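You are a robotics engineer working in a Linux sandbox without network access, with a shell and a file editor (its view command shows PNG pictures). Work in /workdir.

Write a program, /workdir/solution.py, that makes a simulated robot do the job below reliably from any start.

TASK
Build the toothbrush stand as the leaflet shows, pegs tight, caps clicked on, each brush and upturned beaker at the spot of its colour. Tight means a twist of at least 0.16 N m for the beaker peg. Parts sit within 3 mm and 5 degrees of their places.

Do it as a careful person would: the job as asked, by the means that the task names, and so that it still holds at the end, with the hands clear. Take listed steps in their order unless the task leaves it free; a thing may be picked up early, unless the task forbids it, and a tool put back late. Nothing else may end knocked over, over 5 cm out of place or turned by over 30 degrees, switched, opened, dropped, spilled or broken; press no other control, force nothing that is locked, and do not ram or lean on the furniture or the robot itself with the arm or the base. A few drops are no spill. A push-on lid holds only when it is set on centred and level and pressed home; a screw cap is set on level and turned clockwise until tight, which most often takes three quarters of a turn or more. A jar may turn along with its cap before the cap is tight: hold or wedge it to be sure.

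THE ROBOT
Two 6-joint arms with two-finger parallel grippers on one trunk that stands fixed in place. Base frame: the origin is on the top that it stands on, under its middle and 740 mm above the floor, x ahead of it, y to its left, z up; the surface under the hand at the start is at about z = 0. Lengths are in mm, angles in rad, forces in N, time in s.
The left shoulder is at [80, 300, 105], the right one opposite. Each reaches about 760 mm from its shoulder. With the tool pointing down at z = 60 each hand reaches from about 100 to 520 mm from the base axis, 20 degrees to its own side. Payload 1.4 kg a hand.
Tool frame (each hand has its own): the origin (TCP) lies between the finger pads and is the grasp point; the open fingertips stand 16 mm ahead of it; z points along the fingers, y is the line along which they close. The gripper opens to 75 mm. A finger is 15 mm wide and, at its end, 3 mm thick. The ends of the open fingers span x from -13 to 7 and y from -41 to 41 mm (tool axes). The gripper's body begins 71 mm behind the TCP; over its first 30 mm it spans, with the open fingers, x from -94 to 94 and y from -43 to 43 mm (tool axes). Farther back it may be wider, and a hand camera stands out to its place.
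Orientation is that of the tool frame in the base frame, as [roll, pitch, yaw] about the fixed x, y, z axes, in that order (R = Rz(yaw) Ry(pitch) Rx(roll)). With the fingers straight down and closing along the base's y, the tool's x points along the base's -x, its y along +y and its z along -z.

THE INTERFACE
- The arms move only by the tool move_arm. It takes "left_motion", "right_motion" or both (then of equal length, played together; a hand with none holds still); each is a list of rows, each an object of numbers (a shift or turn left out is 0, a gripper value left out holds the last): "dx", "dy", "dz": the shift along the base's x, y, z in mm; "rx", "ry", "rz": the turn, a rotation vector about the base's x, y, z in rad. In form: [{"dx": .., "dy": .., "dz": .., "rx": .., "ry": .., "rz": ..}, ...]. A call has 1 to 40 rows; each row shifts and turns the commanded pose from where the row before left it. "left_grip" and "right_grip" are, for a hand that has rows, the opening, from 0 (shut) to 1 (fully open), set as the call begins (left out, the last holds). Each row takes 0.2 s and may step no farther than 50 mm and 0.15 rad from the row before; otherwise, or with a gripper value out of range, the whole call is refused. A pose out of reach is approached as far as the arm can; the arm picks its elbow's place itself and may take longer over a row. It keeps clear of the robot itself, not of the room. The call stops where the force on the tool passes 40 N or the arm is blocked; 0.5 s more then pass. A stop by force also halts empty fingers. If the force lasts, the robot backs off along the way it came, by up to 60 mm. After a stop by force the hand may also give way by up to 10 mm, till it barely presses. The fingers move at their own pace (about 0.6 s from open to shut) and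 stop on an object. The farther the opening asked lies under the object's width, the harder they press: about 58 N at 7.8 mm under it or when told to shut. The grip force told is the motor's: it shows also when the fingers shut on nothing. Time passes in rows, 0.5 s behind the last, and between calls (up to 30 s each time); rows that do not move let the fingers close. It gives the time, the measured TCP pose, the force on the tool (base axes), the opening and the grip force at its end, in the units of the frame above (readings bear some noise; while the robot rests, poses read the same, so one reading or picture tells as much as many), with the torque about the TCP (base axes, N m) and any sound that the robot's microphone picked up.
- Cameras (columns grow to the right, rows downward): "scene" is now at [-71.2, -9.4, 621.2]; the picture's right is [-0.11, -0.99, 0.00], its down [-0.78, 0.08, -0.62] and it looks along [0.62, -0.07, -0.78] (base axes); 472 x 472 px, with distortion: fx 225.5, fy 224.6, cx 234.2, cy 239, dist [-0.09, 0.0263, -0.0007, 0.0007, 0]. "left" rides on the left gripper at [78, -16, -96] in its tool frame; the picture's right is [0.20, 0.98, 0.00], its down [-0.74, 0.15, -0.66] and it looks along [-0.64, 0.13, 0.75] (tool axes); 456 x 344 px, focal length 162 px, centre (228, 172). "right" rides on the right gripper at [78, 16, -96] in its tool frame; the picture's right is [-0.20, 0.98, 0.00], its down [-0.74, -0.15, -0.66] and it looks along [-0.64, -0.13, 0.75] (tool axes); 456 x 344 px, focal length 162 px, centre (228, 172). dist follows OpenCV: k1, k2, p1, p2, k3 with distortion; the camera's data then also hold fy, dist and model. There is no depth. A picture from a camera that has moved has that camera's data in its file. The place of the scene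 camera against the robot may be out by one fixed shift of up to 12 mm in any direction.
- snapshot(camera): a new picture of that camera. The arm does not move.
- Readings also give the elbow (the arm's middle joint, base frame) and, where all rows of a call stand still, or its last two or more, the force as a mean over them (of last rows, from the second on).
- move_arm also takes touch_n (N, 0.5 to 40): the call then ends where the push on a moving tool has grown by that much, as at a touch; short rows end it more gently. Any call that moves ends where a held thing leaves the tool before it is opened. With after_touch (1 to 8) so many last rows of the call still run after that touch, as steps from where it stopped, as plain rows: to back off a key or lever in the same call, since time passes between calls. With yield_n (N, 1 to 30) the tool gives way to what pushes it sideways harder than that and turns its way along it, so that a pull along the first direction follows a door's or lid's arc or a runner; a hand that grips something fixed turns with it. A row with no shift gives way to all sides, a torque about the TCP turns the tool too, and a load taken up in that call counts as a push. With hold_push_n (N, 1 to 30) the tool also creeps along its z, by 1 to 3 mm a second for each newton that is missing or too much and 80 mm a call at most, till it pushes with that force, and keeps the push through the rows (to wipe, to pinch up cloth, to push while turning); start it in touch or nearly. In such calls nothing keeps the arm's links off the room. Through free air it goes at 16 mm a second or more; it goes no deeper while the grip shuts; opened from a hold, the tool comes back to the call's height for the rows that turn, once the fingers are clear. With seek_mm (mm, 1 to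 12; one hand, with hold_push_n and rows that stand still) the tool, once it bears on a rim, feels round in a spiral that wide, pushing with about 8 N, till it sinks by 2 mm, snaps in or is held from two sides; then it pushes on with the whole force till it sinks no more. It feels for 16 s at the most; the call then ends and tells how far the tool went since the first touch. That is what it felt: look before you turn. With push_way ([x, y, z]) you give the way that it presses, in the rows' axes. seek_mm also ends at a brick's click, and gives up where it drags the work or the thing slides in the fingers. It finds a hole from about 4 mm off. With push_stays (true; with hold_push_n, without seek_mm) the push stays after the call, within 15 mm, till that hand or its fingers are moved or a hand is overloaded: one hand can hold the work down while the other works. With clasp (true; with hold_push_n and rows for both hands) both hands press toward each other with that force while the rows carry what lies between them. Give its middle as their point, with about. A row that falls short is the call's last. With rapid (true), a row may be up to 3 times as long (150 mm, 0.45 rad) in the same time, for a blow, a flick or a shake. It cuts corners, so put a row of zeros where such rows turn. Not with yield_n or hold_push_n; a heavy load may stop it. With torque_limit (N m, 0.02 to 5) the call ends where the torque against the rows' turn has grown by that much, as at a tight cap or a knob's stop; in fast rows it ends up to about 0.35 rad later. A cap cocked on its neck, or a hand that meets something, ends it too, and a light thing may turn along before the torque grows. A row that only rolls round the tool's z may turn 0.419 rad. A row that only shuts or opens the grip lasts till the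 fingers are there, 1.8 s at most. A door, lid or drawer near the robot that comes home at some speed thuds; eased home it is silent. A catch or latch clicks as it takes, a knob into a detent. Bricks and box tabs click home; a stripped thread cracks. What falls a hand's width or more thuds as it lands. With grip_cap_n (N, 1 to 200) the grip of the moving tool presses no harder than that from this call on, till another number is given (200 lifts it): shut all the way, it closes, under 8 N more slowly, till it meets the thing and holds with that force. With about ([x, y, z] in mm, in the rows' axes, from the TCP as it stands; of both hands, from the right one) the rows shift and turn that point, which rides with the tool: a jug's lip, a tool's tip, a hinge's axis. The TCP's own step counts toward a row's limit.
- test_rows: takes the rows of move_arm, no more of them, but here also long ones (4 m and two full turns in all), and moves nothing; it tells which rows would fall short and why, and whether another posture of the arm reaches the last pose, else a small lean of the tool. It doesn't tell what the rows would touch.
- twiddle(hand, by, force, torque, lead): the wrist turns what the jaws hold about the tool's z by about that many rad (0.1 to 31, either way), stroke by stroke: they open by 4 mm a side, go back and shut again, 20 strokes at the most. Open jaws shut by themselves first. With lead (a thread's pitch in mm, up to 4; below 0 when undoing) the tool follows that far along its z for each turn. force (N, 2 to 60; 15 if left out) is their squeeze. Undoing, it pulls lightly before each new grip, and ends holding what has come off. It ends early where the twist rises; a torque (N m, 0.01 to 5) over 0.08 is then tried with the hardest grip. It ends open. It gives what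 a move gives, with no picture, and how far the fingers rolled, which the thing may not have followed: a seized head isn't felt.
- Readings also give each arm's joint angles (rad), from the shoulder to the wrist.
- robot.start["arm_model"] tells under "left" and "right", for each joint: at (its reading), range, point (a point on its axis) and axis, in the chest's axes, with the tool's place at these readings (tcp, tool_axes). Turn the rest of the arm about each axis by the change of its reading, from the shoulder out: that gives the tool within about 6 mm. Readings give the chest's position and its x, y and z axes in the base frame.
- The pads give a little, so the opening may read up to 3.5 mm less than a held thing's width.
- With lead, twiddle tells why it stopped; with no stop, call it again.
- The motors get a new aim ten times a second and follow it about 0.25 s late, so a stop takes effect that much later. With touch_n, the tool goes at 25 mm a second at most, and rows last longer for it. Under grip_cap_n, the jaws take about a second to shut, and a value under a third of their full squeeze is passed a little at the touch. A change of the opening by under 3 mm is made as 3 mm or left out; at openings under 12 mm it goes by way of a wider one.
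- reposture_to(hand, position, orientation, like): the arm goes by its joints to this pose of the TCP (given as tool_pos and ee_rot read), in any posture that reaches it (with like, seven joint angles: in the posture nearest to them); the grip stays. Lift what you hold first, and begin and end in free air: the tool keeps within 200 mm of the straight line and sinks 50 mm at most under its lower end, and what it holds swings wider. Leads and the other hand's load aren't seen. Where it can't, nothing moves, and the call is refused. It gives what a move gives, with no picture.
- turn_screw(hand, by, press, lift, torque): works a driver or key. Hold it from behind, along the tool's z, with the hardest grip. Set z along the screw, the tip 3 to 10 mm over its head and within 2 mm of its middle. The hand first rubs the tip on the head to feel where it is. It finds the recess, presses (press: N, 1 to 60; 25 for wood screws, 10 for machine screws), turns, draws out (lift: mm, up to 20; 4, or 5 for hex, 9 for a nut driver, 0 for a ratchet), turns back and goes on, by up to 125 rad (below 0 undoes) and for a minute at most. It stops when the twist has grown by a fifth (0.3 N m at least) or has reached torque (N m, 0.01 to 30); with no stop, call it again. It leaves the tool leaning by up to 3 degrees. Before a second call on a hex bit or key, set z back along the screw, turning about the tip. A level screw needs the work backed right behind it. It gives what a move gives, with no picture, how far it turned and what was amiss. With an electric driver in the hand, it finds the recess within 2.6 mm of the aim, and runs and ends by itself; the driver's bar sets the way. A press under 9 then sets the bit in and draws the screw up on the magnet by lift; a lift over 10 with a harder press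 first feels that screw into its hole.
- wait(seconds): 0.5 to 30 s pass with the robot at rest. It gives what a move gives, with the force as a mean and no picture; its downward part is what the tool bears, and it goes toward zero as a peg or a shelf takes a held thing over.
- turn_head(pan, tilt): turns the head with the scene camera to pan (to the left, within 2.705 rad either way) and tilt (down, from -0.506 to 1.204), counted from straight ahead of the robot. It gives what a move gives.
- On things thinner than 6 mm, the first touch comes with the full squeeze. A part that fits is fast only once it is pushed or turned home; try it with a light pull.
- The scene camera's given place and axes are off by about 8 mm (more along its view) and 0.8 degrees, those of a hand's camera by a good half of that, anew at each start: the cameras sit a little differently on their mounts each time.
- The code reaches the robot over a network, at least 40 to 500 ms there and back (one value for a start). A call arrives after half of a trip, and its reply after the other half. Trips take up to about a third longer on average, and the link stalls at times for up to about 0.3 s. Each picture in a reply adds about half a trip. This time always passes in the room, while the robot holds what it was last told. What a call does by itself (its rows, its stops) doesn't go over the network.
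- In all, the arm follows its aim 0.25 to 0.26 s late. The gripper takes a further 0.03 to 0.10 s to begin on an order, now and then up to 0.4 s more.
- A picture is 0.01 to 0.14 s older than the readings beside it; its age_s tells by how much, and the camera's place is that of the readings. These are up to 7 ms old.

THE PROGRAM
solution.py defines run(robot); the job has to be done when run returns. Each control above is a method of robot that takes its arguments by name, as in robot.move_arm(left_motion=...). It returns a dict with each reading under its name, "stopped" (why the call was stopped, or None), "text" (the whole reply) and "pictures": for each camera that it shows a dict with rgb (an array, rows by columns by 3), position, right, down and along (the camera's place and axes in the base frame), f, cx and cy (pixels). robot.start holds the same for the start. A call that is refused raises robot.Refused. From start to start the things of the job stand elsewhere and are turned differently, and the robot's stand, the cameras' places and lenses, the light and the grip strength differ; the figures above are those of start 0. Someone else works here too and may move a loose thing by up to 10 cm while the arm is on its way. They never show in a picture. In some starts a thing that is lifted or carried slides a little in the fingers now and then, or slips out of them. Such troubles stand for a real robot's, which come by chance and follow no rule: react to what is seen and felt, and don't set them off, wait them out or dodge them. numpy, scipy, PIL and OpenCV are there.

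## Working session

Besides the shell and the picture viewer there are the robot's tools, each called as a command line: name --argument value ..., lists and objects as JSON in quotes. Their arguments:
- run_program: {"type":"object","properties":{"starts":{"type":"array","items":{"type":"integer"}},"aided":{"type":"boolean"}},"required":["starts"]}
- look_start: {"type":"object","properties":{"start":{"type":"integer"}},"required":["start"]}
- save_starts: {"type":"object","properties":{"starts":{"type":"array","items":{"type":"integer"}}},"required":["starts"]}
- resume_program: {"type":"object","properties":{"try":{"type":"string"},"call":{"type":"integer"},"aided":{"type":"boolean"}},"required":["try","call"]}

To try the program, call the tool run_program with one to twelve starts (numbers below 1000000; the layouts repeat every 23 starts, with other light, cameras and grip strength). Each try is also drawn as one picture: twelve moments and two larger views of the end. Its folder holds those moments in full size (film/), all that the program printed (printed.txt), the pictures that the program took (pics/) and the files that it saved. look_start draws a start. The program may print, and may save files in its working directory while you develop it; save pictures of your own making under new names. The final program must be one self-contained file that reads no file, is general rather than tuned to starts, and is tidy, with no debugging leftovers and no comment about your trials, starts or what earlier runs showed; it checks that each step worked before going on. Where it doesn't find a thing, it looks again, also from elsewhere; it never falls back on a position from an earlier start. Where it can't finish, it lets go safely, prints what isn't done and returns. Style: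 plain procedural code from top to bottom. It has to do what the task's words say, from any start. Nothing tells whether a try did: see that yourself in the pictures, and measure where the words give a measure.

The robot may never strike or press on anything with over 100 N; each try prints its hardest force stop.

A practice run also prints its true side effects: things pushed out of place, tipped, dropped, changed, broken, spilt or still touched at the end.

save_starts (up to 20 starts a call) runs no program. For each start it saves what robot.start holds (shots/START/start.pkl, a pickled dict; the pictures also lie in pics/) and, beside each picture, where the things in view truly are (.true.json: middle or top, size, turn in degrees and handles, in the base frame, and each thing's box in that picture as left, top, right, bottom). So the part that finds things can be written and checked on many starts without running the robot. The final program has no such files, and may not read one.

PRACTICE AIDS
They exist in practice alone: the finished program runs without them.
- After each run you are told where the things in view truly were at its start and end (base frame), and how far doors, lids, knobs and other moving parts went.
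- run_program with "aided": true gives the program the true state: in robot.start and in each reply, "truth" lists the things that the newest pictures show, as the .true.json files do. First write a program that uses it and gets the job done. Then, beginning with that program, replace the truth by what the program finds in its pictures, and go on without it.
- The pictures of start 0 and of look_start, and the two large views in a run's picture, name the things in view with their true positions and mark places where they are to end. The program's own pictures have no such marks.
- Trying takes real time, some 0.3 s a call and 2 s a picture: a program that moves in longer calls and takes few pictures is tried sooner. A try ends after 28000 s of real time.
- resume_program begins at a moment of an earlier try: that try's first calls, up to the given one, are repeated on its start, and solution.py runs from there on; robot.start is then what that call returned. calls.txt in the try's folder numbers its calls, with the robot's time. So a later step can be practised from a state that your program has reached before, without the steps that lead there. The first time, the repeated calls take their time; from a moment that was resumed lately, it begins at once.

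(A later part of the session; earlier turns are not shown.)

```bash
cd /workdir; cat src/k_steps.py src/y_setup.py src/z_run.py dev/tail.py dev/build.py dev/x4.py
```

```text
# ---------------------------------------------------------------- taking and setting down

def look(arm, *first):
    return study(snap(arm.side), first)


def set_gap(arm, gap, **options):
    send(arm, [arm.aim], gap, **options)


def relax(arm):
    """Aims the joints at where they are, so that the hand presses on nothing."""
    send(arm, [arm.joints + arm.lag.mean(0)])


def pick(thing, move):
    arm, grip_point = move.arm, np.zeros((1, 3))
    planned = thing.pose @ move.grasp
    go(arm, joints_for(arm, planned @ shift(z=-move.back)), move.opening)
    for back in (move.back, 12):
        if back < move.back:
            slide(arm, thing.pose @ move.grasp @ shift(z=-back))
        loosen(thing, 0.15 * play_of(thing))
        seen = look(arm, thing)[0]
        if seen is False and back == move.back:
            thing.pose = None
            raise Setback("the %s is not where it was" % thing.name)
        miss = untwist(inv(planned) @ thing.pose @ move.grasp)
        if norm(miss[:3]) > 8 or norm(miss[3:]) > 0.15:
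            slide(arm, planned @ shift(z=-move.back))
            raise Setback("the %s lies elsewhere than thought" % thing.name)
    slide(arm, thing.pose @ move.grasp, 4)
    settle(arm, thing.pose @ move.grasp, grip_point, 1.6)
    set_gap(arm, 0, grip_cap_n=thing.kind.squeeze)
    print("    gap", arm.gap, arm.reply[arm.side + "_grasp_force"])  # dev
    if not -4.5 < arm.gap - move.width < 3:
        thing.missed.append(move.key)
        set_gap(arm, move.opening)
        slide(arm, tool_now(arm) @ shift(z=-move.back))
        raise Setback("the fingers did not close on the %s" % thing.name)
    miss = untwist(inv(tool_now(arm)) @ thing.pose @ move.grasp)
    pose = twist(miss * [1, 0, 1, 0, 1, 0]) @ inv(move.grasp)
    believe(thing, pose, adjoint(inv(pose)) * [0.8, 0.4, 0.8, 0.008, 0.008, 0.008])
    arm.held, arm.move, thing.holder, thing.handled, thing.place, thing.missed = thing, move, arm, True, None, []
    slide(arm, shift(z=thing.joint.lift) @ tool_now(arm))
    check_held(arm)


def check_held(arm):
    thing = arm.held
    loosen(thing, 0.02 * play_of(thing))
    look(arm, thing)
    print("    held", untwist(thing.pose @ arm.move.grasp).round(3), arm.gap)  # dev
    if arm.gap < arm.move.width - 5:
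        raise Setback("the %s slipped out of the fingers" % thing.name)


def let_go(arm):
    thing = arm.held
    relax(arm)
    pose = tool_now(arm) @ thing.pose
    arm.held = thing.holder = None
    believe(thing, pose, doubt_of(pose, 1.5, 1, 0.02, 0.02, thing.points.mean(0)))
    set_gap(arm, arm.move.opening)
    slide(arm, tool_now(arm) @ shift(z=-arm.move.back))
    return look(arm, thing)[0]


def tool_for(arm, goal, height):
    return shift(z=height) @ goal @ inv(arm.held.pose)


def height_over(arm, goal):
    """How far the held thing's lower end is above where the goal has it."""
    return (tool_now(arm) @ arm.held.pose)[2, 3] - goal[2, 3]


def bring(arm, goal, lift):
    joints = joints_for(arm, tool_for(arm, goal, lift))
    if np.isnan(joints).any():
        raise Setback("out of the %s arm's reach" % arm.side)
    go(arm, joints)
    check_held(arm)


def set_down(arm, goal):
    bring(arm, goal, 25)
    slide(arm, tool_for(arm, goal, 5))
    slide(arm, tool_for(arm, goal, -1.5), 2, free=False)
    print("    down", height_over(arm, goal).round(2))  # dev


def insert(arm, goal, joint):
    thing = arm.held
    bring(arm, goal, joint.depth + 14)
    ends = carry(thing.pose, joint.ends)
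    slide(arm, tool_for(arm, goal, joint.depth + 4))
    for _ in range(3):
        check_held(arm)
        if norm(carry(tool_now(arm), ends) - carry(tool_for(arm, goal, joint.depth + 3), ends), axis=1).max() < 0.5:
            break
        settle(arm, tool_for(arm, goal, joint.depth + 3), ends, 0.4)
    for height in (joint.depth - 4, -2):
        slide(arm, tool_for(arm, goal, height), 2 if height > 0 else 4, free=False)
        print("    in", height, untwist(inv(goal) @ tool_now(arm) @ thing.pose).round(3), arm.reply[arm.side + "_force"], extra(arm.reply))  # dev


def make(move):
    thing, arm = move.thing, move.arm
    print(" move", thing.name, thing.paint, arm.side, "tilt %.0f cost %.1f" % (np.degrees(move.tilt), move.cost), move.goal[:3, 3].round())  # dev
    pick(thing, move)
    thing.joint, thing.stops = move.joint, move.stops
    if move.joint.depth:
        insert(arm, move.goal, move.joint)
    else:
        set_down(arm, move.goal)
    thing.place = move.place
    let_go(arm)
    print("  placed", thing.name, untwist(inv(move.goal) @ thing.pose).round(3))  # dev


def tasks_of(step):
    """The things that could go to the open places of a step."""
    return [(thing, place) for name, paint, place in step if not any(thing.place is place for thing in named(name))
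            for thing in named(name) if thing.place is None and paint in (None, thing.paint)]


def build():
    for step in world.steps:
        while tasks_of(step):
            checkpoint()  # dev
            make(choose(tasks_of(step)))


def places():
    """The steps of the leaflet: each a list of a kind of thing, its paint if that matters, and its place on the foot."""
    brushes, beakers = linear_sum_assignment(-world.spots[:4, :4])[1], linear_sum_assignment(-world.spots[4:, 4:])[1] + 4
    return [[("dish", None, shift(z=14.5))], [("post", None, shift(x, 0, 7.5)) for x in (-SOCKET_X, SOCKET_X)],
            [("bridge", None, shift(z=100.8))], [("cap", None, shift(x, 0, 112.8)) for x in (-SOCKET_X, SOCKET_X)],
            [("peg", None, shift(x, 0, FOOT_TOP)) for x in (-STUD_X, STUD_X)],
            [("beaker", paint, shift(SPOTS[k, 0], 0, 31.5)) for paint, k in zip(SPOT_PAINTS[4:], beakers)],
            [("brush", paint, shift(SPOTS[k, 0], 0, 27)) for paint, k in zip(SPOT_PAINTS, brushes)]]


def set_up(robot):
    start = robot.start
    world.robot = robot
    square = np.array([(-20, -20, 0), (20, -20, 0), (20, 20, 0), (-20, 20, 0)])
    mast = [cone(0, 0, 0, 8, 116, 116), box(0, 0, 8, 50, 84, 84), loft(square, square + [-245, 0, 700])]
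    world.fixed.append(Bag(name="mast", paint="dark", solids=mast, pose=shift(), holder=None))
    for side, sign in (("left", -1), ("right", 1)):
        tool, shoulder = pose_in(start, side), shift(60, -300 * sign, 105)
        mount, joints = inv(tool) @ given_pose(start["pictures"][side]), solve(shoulder, tool)
        offsets, sags = [0.01, 0.015, 0.025, 0.045, 0.02, 0.045], [0, 0.001, 0.002, 0.005, 0.01, 0]
        pedestal = Bag(name="pedestal", paint="dark", pose=shift(*shoulder[:2, 3]), holder=None,
                       solids=[box(0, 0, 0, 8, 84, 206), cone(0, 0, 8, 145, 96, 110)])
        world.fixed.append(pedestal)
        world.arms.append(Bag(
            side=side, sign=sign, shoulder=shoulder, pedestal=pedestal, given_mount=mount, command=tool,
            joints=joints, aim=joints, rest=joints, parked=True, lag=np.outer([-1, 1], FRICTION),
            gap=start[side + "_finger_gap"], held=None, reply=start,
            errors=np.r_[np.zeros(6), 0, 0.001, 0.003, 0.005, 0.02, 0, np.zeros(6)],
            slot=add_unknowns(np.r_[offsets, sags, WANDER]),
            base=add_frame(shoulder @ turn(Y, -0.013), [9, 4, 4, 0.008, 0.01, 0.005]),
            mount=add_frame(mount, [4.5, 4.5, 5, 0.008, 0.008, 0.008])))
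    world.scene = add_frame(np.eye(4), [10, 10, 12, 0.02, 0.02, 0.02])
    for name, paint in INVENTORY:
        kind = KINDS[name]
        world.things.append(add_frame(None, [0] * 6, name=name, paint=paint, kind=kind, solids=kind.solids,
                                      points=kind.points, coarse=kind.coarse, holder=None, loose=bool(kind.holds),
                                      handled=False, place=None, missed=[], stops=[], sighting=None,
                                      joint=JOINTS[FIXTURES[name][0] if name in FIXTURES else "table"]))


def run(robot):
    set_up(robot)
    survey()
    world.steps = places()
    build()


# ---- development harness
import pickle, time, traceback, os
np.set_printoptions(precision=3, suppress=True, linewidth=200)


class Counted:
    def __init__(self, robot, calls):
        self.robot, self.calls, self.start, self.Refused, self.time, self.truth, self.picture = robot, calls, robot.start, robot.Refused, 0, {}, None

    def __getattr__(self, name):
        def call(**kw):
            reply = getattr(self.robot, name)(**kw)
            self.calls += 1
            self.time = reply.get("time_s", self.time)
            if name != "snapshot" and (reply.get("stopped") or extra(reply)):
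                print("      #%d %s" % (self.calls, name), reply.get("stopped"), extra(reply))
            if name == "snapshot":
                self.picture = (kw["camera"], reply["pictures"][kw["camera"]])
            if reply.get("truth"):
                self.truth = reply["truth"]
            return reply
        return call


def extra(reply):
    return [l for l in reply["text"].split("\n") if l and not l.startswith(("left_", "right_", "left joints", "right joints", "time_s", "chest", "head pan", "truth", "stops so"))]


def checkpoint():
    robot, world.robot = world.robot, None
    pickle.dump((world.__dict__, RANDOM.bit_generator.state), open("cp_%04d.pkl" % robot.calls, "wb"))
    world.robot = robot
    print("== checkpoint", robot.calls, "t=%.0f" % robot.time, "cpu=%.0f" % time.process_time())


_study = study


def study(view, first=()):
    robot, world.robot = world.robot, None
    if robot.picture and KEEP:
        pickle.dump((world.__dict__, robot.picture, list(first)), open("st_%04d.pkl" % robot.calls, "wb"))
    world.robot = robot
    print("#%d" % robot.calls, end="")
    return _study(view, first)


def restore(state):
    world.__dict__.update(state)
    for thing in world.things:
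        thing.kind = KINDS[thing.name]
        thing.solids, thing.points = thing.kind.solids, thing.kind.points


def report():
    for thing in world.things:
        if thing.pose is not None and not thing.holder:
            print("  at", thing.name, thing.paint, carry(thing.pose, (thing.points.max(0) + thing.points.min(0)) / 2).round(1), np.degrees(np.arctan2(thing.pose[1, 0], thing.pose[0, 0])).round(1))


_run = run


def run(robot):
    try:
        if RESUME:
            state, seed = pickle.load(open(RESUME, "rb"))
            restore(state)
            RANDOM.bit_generator.state = seed
            world.robot = Counted(robot, int(RESUME[-8:-4]))
            resume()
        else:
            _run(Counted(robot, 0))
    except BaseException:
        print(traceback.format_exc()[-900:])
    print("END t=%.0f cpu=%.0f" % (world.robot.time, time.process_time()))
    if REPORT:
        report()


def resume():
    build()


_make = make
MADE = [0]


def make(move):
    if MADE[0] >= LIMIT:
        raise SystemExit
    MADE[0] += 1
    return _make(move)


LOG = open("log.txt", "w", buffering=1)
"""build.py final | build.py [resume=path] [exp=file] [report] [limit=N]"""
import sys,glob,re
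src=''.join(open(f).read() for f in sorted(glob.glob('/workdir/src/*.py')))
A=dict((a.split('=')+[1])[:2] for a in sys.argv[1:])
if 'final' in A:
    src=''.join(l for l in src.splitlines(True) if not l.rstrip().endswith('# dev'));src=re.sub(r'\n{4,}','\n\n\n',src)
else:
    src+=open('/workdir/dev/tail.py').read()+'\nRESUME=%r\nREPORT=%r\nKEEP=%r\nLIMIT=%s\n'%(A.get('resume') and '/workdir/'+A['resume'],'report' in A,'nokeep' not in A,A.get('limit',999))
    if 'exp' in A: src+=open('/workdir/dev/'+A['exp']).read()
compile(src,'solution.py','exec');open('/workdir/solution.py','w').write(src)
def levers(arm, joints, point):
    frames=true_frames(arm,joints)
    return np.array([np.cross(frames[k][:3,AXES[k]],point-frames[k][:3,3]) for k in range(6)])
def miss_of(arm,goal): return untwist(shift(*-goal[:3,3])@tool_now(arm)@arm.held.pose@inv(goal)@shift(*goal[:3,3]))
def state(arm,goal,tag):
    print("    %s"%tag,(untwist(inv(goal)@tool_now(arm)@arm.held.pose)*[1,1,1,1e3,1e3,1e3]).round(1),((arm.joints-joints_for(arm,tool_for(arm,goal,height_over(arm,goal))))*1e3).round().astype(int),np.round(arm.reply[arm.side+"_force"]))
def peck(arm,goal,rim,off,pace,down=4):
    q=joints_for(arm,shift(*off[:2])@tool_for(arm,goal,rim))
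    Lv=levers(arm,q,goal[:3,3]+[0,0,rim])
    up=np.zeros(6);up[2:4]=np.linalg.lstsq(Lv[2:4].T,[0,0,1],rcond=None)[0]
    wind=np.array([1,1,0,0,1,1])*-0.010
    path=[q+wind+up*7]*2+[q+wind/2+up*6,q+up*5]+[q+up*h for h in np.arange(5-pace,-down-.01,-pace)]
    glide(arm,np.array(path),free=False)
def rub(arm,goal,h,force,size,n=8,q=None):
    q=joints_for(arm,tool_for(arm,goal,h)) if q is None else q
    c=q+arm.lag.mean(0)+levers(arm,q,goal[:3,3])@force/STIFFNESS
    half=np.diff(arm.lag,axis=0)[0]/2
    ph=RANDOM.uniform(0,2*PI,6);fr=RANDOM.uniform(1.3,2.2,6)
    send(arm,[c+(half+size/LEVERS*[1,.5,.5,2,2,1])*np.sin(ph+fr*k) for k in range(n)]+[c])
def lift_out(arm,goal,rim):
    if height_over(arm,goal)<rim-1.5: rub(arm,goal,rim+5,[0,0,0],0,4)
    slide(arm,tool_for(arm,goal,rim+7),4,free=False)
def insert(arm, goal, joint):
    thing = arm.held;rim=joint.depth
    bring(arm, goal, rim + 14)
    slide(arm, tool_for(arm, goal, rim + 6))
    check_held(arm)
    off=np.zeros(3)
    for k in range(8):
        peck(arm,goal,rim,off,1.5 if k<4 else 3);state(arm,goal,"peck%d"%k)
        if height_over(arm,goal)<rim-1.5: lift_out(arm,goal,rim)
        else: off-=0.7*miss_of(arm,goal)[:3]
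        if k%4==3: check_held(arm)
    for k in range(3):
        lift_out(arm,goal,rim);check_held(arm)
        a=RANDOM.uniform(0,2*PI)
        peck(arm,goal,rim,off+2.5*np.array([np.cos(a),np.sin(a),0]),3,1);state(arm,goal,"land")
        for i in range(4):
            if height_over(arm,goal)<max(rim-7,1): break
            e=miss_of(arm,goal)[:2]
            F=np.r_[-e*np.minimum((0.3,0.6,1.0)[k],(0.8,1.4,2.2)[k]/norm(e)),-(1,2,3)[k]]
            rub(arm,goal,rim-2,F,3);state(arm,goal,"rub%d"%k)
    if thing.name=="dish":
      for k in range(3):
        lift_out(arm,goal,rim);check_held(arm)
        sx,sy=RANDOM.choice([-1,1],2)
        for sy in (sy,-sy):
            corner=shift(70*sx,16*sy)
            entry=goal@shift(-2.5*sx,-2.5*sy,rim-2)@corner@turn(Y,sx*0.03)@turn(X,-sy*0.07)@inv(corner)
            q=joints_for(arm,tool_for(arm,entry,0),lean=0)
            if not np.isnan(q).any(): break
        slide(arm,tool_for(arm,entry,6));slide(arm,tool_for(arm,entry,-1),2,free=False);state(arm,goal,"entry %d %d"%(sx,sy))
        F=goal[:3,:3]@np.array([sx*1.3,sy*1.3,-2])*(0.7,1,1.4)[k]
        rub(arm,goal,0,F,1,6,q);state(arm,goal,"drag")
        rub(arm,goal,0,F,1,6);state(arm,goal,"flat")
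        rub(arm,goal,0,[0,0,-3],1,6);state(arm,goal,"home")
    else:
        for f in (3,10,20,3):
            rub(arm,goal,0,[0,0,-f],1,6);state(arm,goal,"press%d"%f)
    check_held(arm);state(arm,goal,"seen")
_explore=explore
def explore(wanted): _explore(named("post")+named("dish"))
_calibrate=calibrate
def calibrate(arm,count):
    if arm.side=="left": _calibrate(arm,3)
_study2=study
def study(view,first=()):
    import io,contextlib
    with contextlib.redirect_stdout(LOG): return _study2(view,first)
def tasks_of(step):
    return [(thing, place) for name, paint, place in step if not any(thing.place is place for thing in named(name))
            for thing in named(name) if thing.place is None and thing.pose is not None]
```

```bash
cd /workdir; for s in 0 1; do echo "=== $s"; cat runs/013_start$s/printed.txt | cut -c1-170; done
```

```text
=== 0
back 534.9602605057879
== checkpoint 17 t=29 cpu=6
 move dish white left tilt 0 cost 7.3 [243. -61.  15.]
    settle 2.09 [-1.3  6.9 -3.6 -1.  -1.8 -0.2]
    settle 4.18 [-1.   7.8  1.   6.5 -0.9 -2.1]
    gap 30.7 57.7
    held [ 0.331 -0.23   4.038 -0.     0.011 -0.005] 30.7
    held [ 0.578 -0.245  4.197 -0.002  0.01  -0.005] 30.7
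    held [ 0.588 -0.245  4.188 -0.001  0.01  -0.006] 30.7
    peck0 [-0.2 -1.4  6.3 -0.   2.8  2.8] [-3  0  1  2 -1 -6] [ 3. -6.  7.]
    peck1 [ 1.6  0.8  6.7  2.1 -8.1 -4.3] [ 0 -2  3 -9  2  5] [ 0. -4.  6.]
    peck2 [-0.6 -1.   6.1 -1.8  0.8 -4. ] [-1 -3  5 -1  1  3] [ 2. -7. 10.]
    peck3 [ 0.5  0.7  6.6  0.2 -4.1 -5.1] [ 1 -2  2 -4  2  6] [ 1. -3.  7.]
    held [ 0.582 -0.248  4.195 -0.     0.016 -0.005] 30.7
    peck4 [ 0.4  0.1  2.1 -0.2  2.3 -3.2] [-1  5 -8  5 -1  2] [-0. -1.  1.]
    peck5 [ 0.1  0.7  6.9 -2.4  2.2  2.3] [  2   6 -11   7   1   0] [ 2. -6.  7.]
    peck6 [-1.7 -0.9  6.4 -2.4  9.   0.6] [-1  3 -3 10 -2 -1] [ 2. -7.  9.]
    peck7 [0.2 0.8 6.7 0.6 0.1 0.5] [ 1  3 -5  2 -1  1] [ 4. -6. 10.]
    held [ 0.571 -0.246  4.18  -0.     0.02  -0.005] 30.7
    held [ 0.549 -0.247  4.157  0.     0.022 -0.005] 30.7
    land [-0.7  2.3  7.1 -1.8  4.   2.8] [  5   8 -13   9   0   3] [ 2. -6.  8.]
    rub0 [-0.2  2.6  7.1  2.3 -0.9 -6.1] [ 4  2 -4  0 -1 10] [ 0. -0.  3.]
    rub0 [-0.2  1.3  7.1  2.1 -1.2  3.8] [ 3  0  0 -2 -1 -1] [ 1. -0.  3.]
    rub0 [ 0.6  1.2  7.   5.1 -1.1 -0.9] [ 0  1 -2 -3 -4  1] [ 1. -5.  3.]
    rub0 [ 0.8  1.5  7.   7.2 -1.4  0.3] [ 0  1 -2 -4 -6  0] [ 2. -3.  4.]
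    held [ 0.533 -0.257  4.127 -0.001  0.027 -0.005] 30.7
    land [-2.8 -3.9  6.7 -1.4 13.   6. ] [ -6  -4   9   7  -5 -12] [ 2. -6.  8.]
    rub1 [ 2.6  5.1  6.5 29.7 -4.6 -6.8] [ -4  -2   2 -19 -24   4] [-0.  1.  3.]
    rub1 [ -2.7  -7.6   6.9 -19.5  13.9   2.9] [ -7   0   3  18  11 -10] [-1.  2.  3.]
    rub1 [-0.8 -0.1  5.3  3.7  2.7 -3.5] [-2 -3  6 -2 -5  2] [ 0. -0.  4.]
    rub1 [-0.5 -0.2  5.3  5.3  2.5 -5.8] [-3 -4  6 -3 -6  3] [-1.  2.  1.]
    held [ 0.338 -0.365  3.853 -0.013  0.056 -0.006] 30.7
    land [ 2.8 -2.1  6.8 -2.8 11.9 -0.2] [ -8  22 -37  26  -3  -8] [ 1. -5.  7.]
    rub2 [0.4 0.6 4.4 6.5 5.9 5.4] [ -2   6 -10   5  -9  -8] [-0. -4.  4.]
    rub2 [ 0.8 -1.   4.3  2.   3.4 -0.3] [-4  4 -6  4 -3 -4] [ 1. -0.  4.]
    rub2 [ 0.3 -0.1  4.5  2.7  4.7  1.3] [-2  5 -8  6 -5 -3] [-1. -1.  3.]
    rub2 [ 0.7 -0.7  4.4  4.1  4.6  3.3] [-4  4 -7  4 -6 -7] [-1.  1.  3.]
    held [ 0.548 -0.395  4.044 -0.014  0.016 -0.006] 30.7
    entry 1 1 [ -1.5  -2.    6.9 -69.3  24.3  -1.6] [  18   65 -106   97   49   22] [ 1. -5.  7.]
    drag [  1.2   0.1   6.5 -62.5  15.2   0. ] [  19   67 -112   89   48   21] [-2.  2.  0.]
    flat [ 1.9 -1.2  1.4 -6.2  0.8  0.7] [ -2  10 -18  11   5  -3] [-2.  4.  1.]
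    home [ 1.  -0.1  1.6 -5.2  1.5  0.3] [  0   9 -15  10   4   0] [ 1. -3.  6.]
    held [ 0.482 -0.412  4.056 -0.017  0.02  -0.006] 30.7
    entry 1 1 [ -0.2  -0.8   7.2 -66.4  23.7   0.7] [  19   72 -118  100   47   20] [ 2. -4.  1.]
    drag [  1.    1.    5.8 -61.7  17.8   4.8] [  21   71 -119   93   46   17] [-0. -1.  2.]
    flat [ 1.4  0.4  1.2 -2.3 -1.4  5.8] [  1   8 -13   5   3  -5] [-1. -0.  4.]
    home [ 0.8  0.4  1.2 -0.7  1.2  2.9] [  0   7 -11   6   0  -3] [ 2. -2.  6.]
    held [ 0.48  -0.416  4.084 -0.018  0.022 -0.006] 30.7
    entry 1 -1 [-2.1  2.5  7.3 65.2 31.9  2.1] [-24  -5  14 -11 -73 -25] [ 4. -6.  4.]
    drag [ 1.  -1.1  4.7 55.6 20.2 -0.3] [-28  -7  16 -16 -59 -27] [1. 0. 3.]
    flat [ 1.6 -2.5  0.7 13.9  6.3  1.5] [-13   0   0  -2 -15 -14] [ 1. -0.  4.]
    home [ 0.9 -0.3  0.9  9.2  6.4 -0.7] [ -6   5  -8   4 -11  -5] [-0. -1.  5.]
    held [ 0.497 -0.382  4.17  -0.017  0.02  -0.006] 30.7
    seen [ 0.6  0.1  1.1  8.5  4.1 -0.1] [-4  2 -4  1 -9 -4] [-0. -1.  5.]
  placed dish [0.546 0.473 0.471 0.009 0.002 0.   ]
== checkpoint 93 t=161 cpu=11
 move post wood left tilt 0 cost 5.7 [244.  25.   8.]
    settle 1.41 [ 0.6  0.8 -5.8  8.6  0.3 -1.1]
    gap 17.5 57.9
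    held [ 0.484  0.074 -1.562 -0.001  0.    -0.   ] 17.5
    held [ 0.513  0.037 -1.53   0.002  0.006 -0.001] 17.5
    held [ 0.504  0.014 -1.56   0.004  0.007 -0.   ] 17.5
    peck0 [-0.6 -2.  12.7 -5.3 10.7  3.1] [ -4   9 -11  14  -2  -7] [ 2. -4.  9.]
    peck1 [ 0.1 -0.2  8.  -5.2  5.5 -4.2] [  0  10 -13  11   1   4] [-0. -1.  1.]
    peck2 [ 0.6 -0.3  8.8 -6.2  3.2 -7.8] [  0   9 -12   9   3   8] [ 0. -1.  2.]
    peck3 [ 0.8 -0.2  8.3 -4.3  3.7 -4.1] [ -1   9 -12   9   1   3] [-1. -1.  2.]
    held [ 0.432  0.014 -1.527  0.003  0.006  0.001] 17.5
    peck4 [ 1.3  0.1  8.2 -7.6  3.8 -8. ] [  0  14 -19  13   4   8] [-1. -0.  1.]
    peck5 [ 0.9  0.2  7.9 -6.6  4.3 -9.3] [  0  13 -17  12   3   9] [-0. -1.  2.]
    peck6 [ 1.  -0.3  5.6 -6.1  5.7 -5.5] [ -2  13 -18  13   2   4] [-0. -2.  2.]
    peck7 [ 1.  -0.   6.8 -7.2  5.7 -3.6] [  0  15 -20  14   3   3] [ 0. -1.  2.]
    held [ 0.421  0.003 -1.476  0.004  0.013  0.   ] 17.5
    held [ 0.415 -0.    -1.461  0.003  0.016  0.001] 17.5
    land [-1.5 -1.9 12.2 -8.8 10.7  3.1] [ -1   9 -11  16   1  -4] [ 2. -5.  7.]
    rub0 [-0.7 -1.3 12.5 -6.2  9.1 -5.6] [ -2   9 -11  13   0   3] [-2.  3.  0.]
    rub0 [-1.5  2.  12.7  7.  13.4  6.5] [ -1   9 -12   9 -14  -8] [-1.  1.  1.]
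    rub0 [-1.2 -0.6 12.6 -3.8  9.2 -5.8] [-1  7 -9 11 -2  5] [ 1. -1.  3.]
    rub0 [ -0.4  -0.2  12.4  -2.5   8.8 -12. ] [ -3   9 -11  11  -3   9] [0. 1. 2.]
    held [ 0.409 -0.006 -1.417  0.004  0.02   0.001] 17.5
    land [ 1.4 -3.3 12.4 -6.6  9.3 -5.8] [ -9  12 -15  15   0  -4] [ 1. -3.  7.]
    rub1 [ -2.5   7.   12.7  22.6  17.5 -11.3] [ -1   9 -11   3 -28  11] [ 1. -1.  2.]
    rub1 [-2.   1.6 12.6  4.8 13.3  2.5] [ -1   8 -10  10 -12  -3] [ 2. -1.  4.]
    rub1 [ -0.5   0.4  12.7   3.    9.9 -11.5] [-5  7 -9  8 -8  7] [1. 1. 4.]
    rub1 [ 0.1  0.6 12.4  6.3  8.6 -5.8] [ -6   6  -8   5 -10   0] [ 1. -1.  5.]
    held [ 0.397 -0.013 -1.513  0.004  0.016  0.001] 17.5
    land [ 2.4  2.3 12.5 -0.4  5.3 -7.5] [ -1  19 -27  12  -3   7] [-0. -1.  4.]
    rub2 [ -4.8  -2.4  11.7  -9.2  24.9 -11.7] [ -3  11 -11  26  -7   9] [ 3. -2.  4.]
    rub2 [-0.4 -1.6 10.9 -6.8 11.4  2.8] [ -3  13 -16  17  -1  -6] [-1.  1.  4.]
    rub2 [-1.3 -1.  10.5 -8.5 11.5 -0.7] [  0  12 -15  17   0   1] [-1. -0.  4.]
    rub2 [-1.4 -0.5 10.8 -6.8 11.2  3. ] [  1  11 -14  16  -1  -2] [-2.  2.  2.]
    press3 [ -1.6  -1.3   4.4  -5.3   9.  -13.1] [-2  4 -5 11 -1 11] [ 0. -1.  4.]
    press10 [ -1.8  -1.2   1.9  -9.6   9.9 -14.1] [  0   8 -10  15   2  14] [-0.  2.  9.]
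    press20 [ -0.1  -2.2  -3.9 -11.1  11.6 -15.8] [ -5  14 -18  20   3  11] [ 0. -2. 18.]
    press3 [-1.2 -0.4 -2.6 -6.5 11.2 -1.4] [  0  12 -15  16  -1   2] [-2.  3.  0.]
    held [ 0.243 -0.01  -2.031  0.004  0.02   0.   ] 17.5
    seen [-1.3 -0.7 -2.2 -9.9 13.7 -0.4] [  0  16 -20  21   0   1] [-2.  3.  0.]
  placed post [ 1.219  0.135 -1.426 -0.004 -0.005 -0.004]
== checkpoint 159 t=278 cpu=14
Traceback (most recent call last):
  File "solution.py", line 1596, in run
    _run(Counted(robot, 0))
    ~~~~^^^^^^^^^^^^^^^^^^^
  File "solution.py", line 1521, in run
    build()
    ~~~~~^^
  File "solution.py", line 1474, in build
    make(choose(tasks_of(step)))
    ~~~~^^^^^^^^^^^^^^^^^^^^^^^^
  File "solution.py", line 1614, in make
    raise SystemExit
SystemExit

END t=278 cpu=14
=== 1
back 528.9634260121418
== checkpoint 14 t=29 cpu=4
 move dish white left tilt 7 cost 7.6 [ 252. -110.   15.]
    settle 3.35 [ 0.8  8.  -0.5 -0.   0.3  7.2]
    settle 1.53 [ 0.2  4.  -0.9  0.6  0.2 -1.1]
    gap 30.9 51.6
    held [ 0.948 -0.257  1.79   0.004  0.003 -0.004] 30.9
    held [ 1.235 -0.301  1.892  0.005  0.001 -0.003] 30.9
    held [ 1.207 -0.301  1.911  0.006  0.001 -0.004] 30.9
    peck0 [-0.3 -0.8  5.9 -5.5  1.  -3.2] [ 1  1 -2  4  5  3] [ 3. -6.  8.]
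    peck1 [-1.6 -0.2  5.8 -8.4  4.1 -1.4] [ 3  3 -4  9  6  4] [ 3. -6.  8.]
    peck2 [ 1.3  0.2  5.8  0.1 -3.1 -4.7] [ 0  3 -6  0  2  4] [ 1. -3.  5.]
    peck3 [ 0.5 -1.   5.8 -1.7  2.  -4.9] [-2  4 -7  6  1  3] [ 2. -6.  7.]
    held [ 1.187 -0.306  1.935  0.006  0.    -0.004] 30.9
    peck4 [-1.1  0.5  3.7 -2.8  5.3 -3.9] [ 2  5 -8 10  1  6] [ 2. -6.  5.]
    peck5 [ 0.8  0.5  3.7 -5.4 -1.3 -5.9] [  2   7 -13   7   6   7] [-1. -0.  1.]
    peck6 [  0.4   0.1   6.7 -14.8  -5.1  -1.1] [ 6  5 -9  6 16  5] [ 2. -5.  7.]
    peck7 [-0.4  0.2  4.3 -9.1 -0.3 -4.1] [ 4  4 -8  7  9  7] [-1. -2.  5.]
    held [ 1.156 -0.306  1.926  0.006  0.013 -0.003] 30.9
    held [ 1.116 -0.318  1.88   0.007  0.018 -0.003] 30.9
    land [-2.9  1.6  6.2 -4.2  6.7 -5.7] [ 6  1 -1  9  2 11] [ 1. -5.  7.]
    rub0 [  3.4   0.1   5.8  -5.2 -14.6  -7.3] [  1   1  -2 -10  12   7] [ 1. -1.  1.]
    rub0 [-6.2 -1.1  5.2 -2.  26.  10.8] [  0   3  -4  25 -11  -9] [ 1. -0.  1.]
    rub0 [-2.4 -1.4  5.3 -0.5 13.4  5. ] [-3  3 -5 14 -6 -7] [-1.  1.  1.]
    rub0 [-2.9  0.7  5.1 -1.8 11.2 -5.1] [ 3  3 -5 13 -2  8] [-2.  3.  0.]
    held [ 1.098 -0.331  1.835  0.007  0.021 -0.003] 30.9
    land [ -1.2  -1.9   6.  -20.9   1.1   0. ] [ 5  4 -8 13 19  3] [ 2. -7.  7.]
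    rub1 [  3.4   0.5   5.3  -5.5 -12.    3.6] [  2   6 -10  -4  10  -3] [-2.  4. -0.]
    rub1 [ 2.2  0.6  5.4 -7.2 -6.8  4.6] [  3   8 -14   3   9  -3] [ 1. -2.  2.]
    rub1 [  1.4  -0.7   5.6 -11.7  -2.5  -2.1] [  2   9 -17  10  12   3] [ 2. -2.  3.]
    rub1 [ 1.2  0.9  5.6 -5.1 -4.8 -0.8] [ 3  5 -9  2  7  3] [ 2. -4.  5.]
    held [ 1.075 -0.329  1.845  0.007  0.018 -0.003] 30.9
    land [ 1.7 -0.2  5.8 -4.2  3.1 -2. ] [ -1  15 -27  16   3   1] [ 0. -2.  3.]
    rub2 [ 0.5 -0.3  3.3 -8.5  1.5  0.8] [  2  10 -17  12   7   0] [-0. -1.  2.]
    rub2 [ 1.3  0.1  3.4 -8.2 -2.1  8.1] [  3   9 -16   8   8  -6] [-0.  0.  2.]
    rub2 [ -0.5   1.    3.4 -11.4   1.5   4.5] [  7   9 -17  14  10   1] [-0.  2.  1.]
    rub2 [ 1.8 -0.4  3.  -9.7 -3.9 -1.1] [  2   9 -17   8  11   2] [ 2. -3.  5.]
    held [ 1.313 -0.298  2.083  0.008 -0.02  -0.003] 30.9
    entry 1 -1 [-3.1  4.   6.8 67.  32.   3.8] [-20  -5  14  -8 -77 -16] [ 3. -5.  2.]
    drag [ 0.4 -0.7  7.  54.7 21.7 -1.1] [-26  -4  11 -10 -61 -18] [1. 1. 1.]
    flat [ 0.4 -0.4  3.5 -2.5 -0.3  2.3] [ 0  2 -4  2  2 -3] [ 1. -0.  2.]
    home [-0.2 -0.3  0.1 -4.7  4.1 -2.8] [  1   8 -13  12   3   3] [0. 1. 2.]
    held [ 1.33  -0.332  2.036  0.01  -0.021 -0.003] 30.9
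    entry 1 -1 [-3.7  3.   7.3 66.3 38.5  5.6] [-22   0   6   2 -79 -20] [ 3. -7.  4.]
    drag [ 0.8  0.   6.2 58.1 22.2 -3.7] [-26  -2   7  -9 -64 -16] [-2.  4.  0.]
    flat [ 0.9 -0.1  5.4 11.9  3.  -1.4] [ -6   1  -1  -2 -13  -3] [0. 0. 5.]
    home [ 0.6  0.4  5.2 13.7  2.9  0.6] [ -5  -1   2  -4 -14  -4] [ 2. -5.  7.]
    held [ 1.321 -0.314  2.033  0.012 -0.021 -0.003] 30.9
    entry -1 -1 [-3.7 -0.   5.5 60.6 -4.1  2.4] [-19 -64 116 -81 -56 -15] [ 5. -7.  4.]
    drag [-7.5 -0.5  4.6 57.4 11.3 -3.8] [-18 -62 113 -65 -58  -8] [ 1. -1.  3.]
    flat [-8.1 -1.2  3.  -5.8 24.4 -0.7] [ 3 -8 16 17 -5  4] [-1.  8. -0.]
    home [-5.3 -0.7  2.8 -5.6 19.1  0.7] [ 2  1  0 19 -3  2] [-4. 10.  1.]
    held [ 1.061 -0.324  1.936  0.014  0.004 -0.003] 30.9
    seen [ -5.2  -0.3   3.3 -12.4  41.    0.7] [  2  39 -67  71  -6   2] [-4. 10.  1.]
  placed dish [-4.957 -0.262  3.089 -0.014  0.04   0.001]
== checkpoint 92 t=185 cpu=7
 move post wood left tilt 0 cost 5.7 [252. -24.   8.]
    settle 0.97 [-1.1  3.7 -7.3  6.  -5.   1.9]
    gap 17.7 52.1
    held [ 0.675 -0.228 -1.102 -0.006  0.003 -0.   ] 17.5
    held [ 0.817 -0.25  -1.138 -0.006  0.006 -0.001] 17.5
    held [ 0.879 -0.255 -1.125 -0.006  0.006 -0.002] 17.5
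    peck0 [ 0.3  0.1  8.6 -2.2  1.4 -1.2] [ 0  5 -8  5  1  2] [-0. -0.  2.]
    peck1 [ 0.2  0.2  7.1 -3.   2.  -2.4] [  1   6 -10   6   2   3] [-0. -1.  2.]
    peck2 [ 0.3  0.1  9.6  0.8  3.7 -2.5] [-2  6 -9  6 -3  1] [-0.  0.  2.]
    peck3 [ 0.3  0.5  7.3 -1.5  1.  -2.7] [ 1  5 -8  4  1  4] [-1. -1.  2.]
    held [ 0.838 -0.243 -1.079 -0.003  0.008 -0.003] 17.5
    peck4 [ 0.1  0.3  7.8 -1.1  3.5 -0. ] [  0   7 -11   7  -1   0] [ 0. -0.  2.]
    peck5 [ 0.5  0.4  8.  -0.3  3.3 -0.9] [ -1   8 -12   7  -1   0] [0. 0. 2.]
    peck6 [ 1.1 -0.8 12.3 -0.4  3.  -2.9] [ -4   7 -11   6  -1  -1] [ 2. -4.  8.]
    peck7 [ 0.6  0.6  8.6 -2.1  1.6 -2.9] [  1   8 -12   7   1   4] [-0. -0.  2.]
    held [ 0.805 -0.22  -1.024 -0.002  0.013 -0.002] 17.5
    held [ 0.752 -0.196 -0.939 -0.001  0.016 -0.003] 17.5
    land [ 1.9  0.7 12.4 -1.4  2.6 -3.7] [ -1  14 -22  11   0   3] [ 0. -1.  4.]
    rub0 [-1.6 -0.3 10.6  0.1 11.9  4.3] [ -2   9 -12  13  -6  -6] [-0.  1. -0.]
    rub0 [ 0.2  0.5  9.8  3.2  6.6 -1. ] [ -3   8 -12   8  -6  -2] [ 2. -3.  1.]
    rub0 [-0.2  0.1  8.2  2.1 10.5  4.4] [ -3  12 -17  13  -7  -7] [-1.  3. -1.]
    rub0 [  0.    0.5   8.1   0.1   7.9 -11.7] [ -2  11 -17  12  -4   9] [-1.  1.  0.]
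    held [ 0.686 -0.188 -0.91   0.001  0.015 -0.004] 17.5
    land [-0.5  2.4 12.2 -0.7  0.1 -2.9] [ 6  5 -7  3  1  8] [ 0. -2.  6.]
    rub1 [ 0.6 -1.2 11.9 -7.7 -1.2 -4.6] [ 1  4 -6  5  7  5] [ 2. -2.  3.]
    rub1 [0.  0.7 9.3 2.7 6.4 5.5] [ -1   8 -12   8  -6  -7] [-2.  1. -1.]
    rub1 [-0.1 -0.6  8.1 -0.9  7.8  2.9] [ -3   9 -14  11  -3  -5] [ 0. -0.  1.]
    rub1 [  0.4   0.8   7.7  -4.2   5.5 -13.7] [  0  13 -20  14   1  14] [-2.  1. -1.]
    held [ 0.66  -0.176 -0.922  0.001  0.015 -0.004] 17.5
    land [-0.5 -2.  12.1 -0.2  2.4 -2.4] [-4 -4  7 -1 -1 -2] [ 2. -5.  7.]
    rub2 [ 2.4  6.6 12.2 28.9 -3.4  5. ] [ -2   0  -1 -17 -24  -7] [-3.  3.  2.]
    rub2 [ -7.9 -15.5  12.4 -47.5  29.2  12.9] [ -6   5   1  44  27 -18] [0. 2. 1.]
    rub2 [ 2.2 -2.3 11.8 -1.5 -1.3  4.4] [ -6   3  -6   2   2 -10] [-3.  0.  4.]
    rub2 [-6.7  9.7 12.3 37.  24.1  5. ] [  3  -1   4  -2 -44  -2] [ 1. -2.  5.]
    press3 [-5.3  8.  11.9 40.  14.2 -0.3] [ -2 -15  25 -19 -42  -1] [ 2. -3. 10.]
    press10 [-5.3  7.9 11.3 38.6 11.8 -3. ] [ -1 -17  28 -21 -39   3] [-2.  4. 12.]
    press20 [-4.8  7.2 10.1 35.7 15.2 -2.9] [ -2 -10  18 -13 -39   1] [-1. -1. 24.]
    press3 [-4.7  7.2 11.8 36.6 11.3 -6.3] [ -2 -16  26 -19 -37   5] [ 2. -2.  9.]
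    held [ 0.566 -0.145 -0.963  0.002  0.022 -0.004] 17.5
    seen [-6.1  8.7 12.6 36.5 17.2 -2.9] [  1 -10  18 -12 -40   5] [ 2. -2.  9.]
  placed post [-6.799  8.717 12.714  0.001  0.004  0.003]
== checkpoint 160 t=323 cpu=11
Traceback (most recent call last):
  File "solution.py", line 1596, in run
    _run(Counted(robot, 0))
    ~~~~^^^^^^^^^^^^^^^^^^^
  File "solution.py", line 1521, in run
    build()
    ~~~~~^^
  File "solution.py", line 1474, in build
    make(choose(tasks_of(step)))
    ~~~~^^^^^^^^^^^^^^^^^^^^^^^^
  File "solution.py", line 1614, in make
    raise SystemExit
SystemExit

END t=323 cpu=11
```

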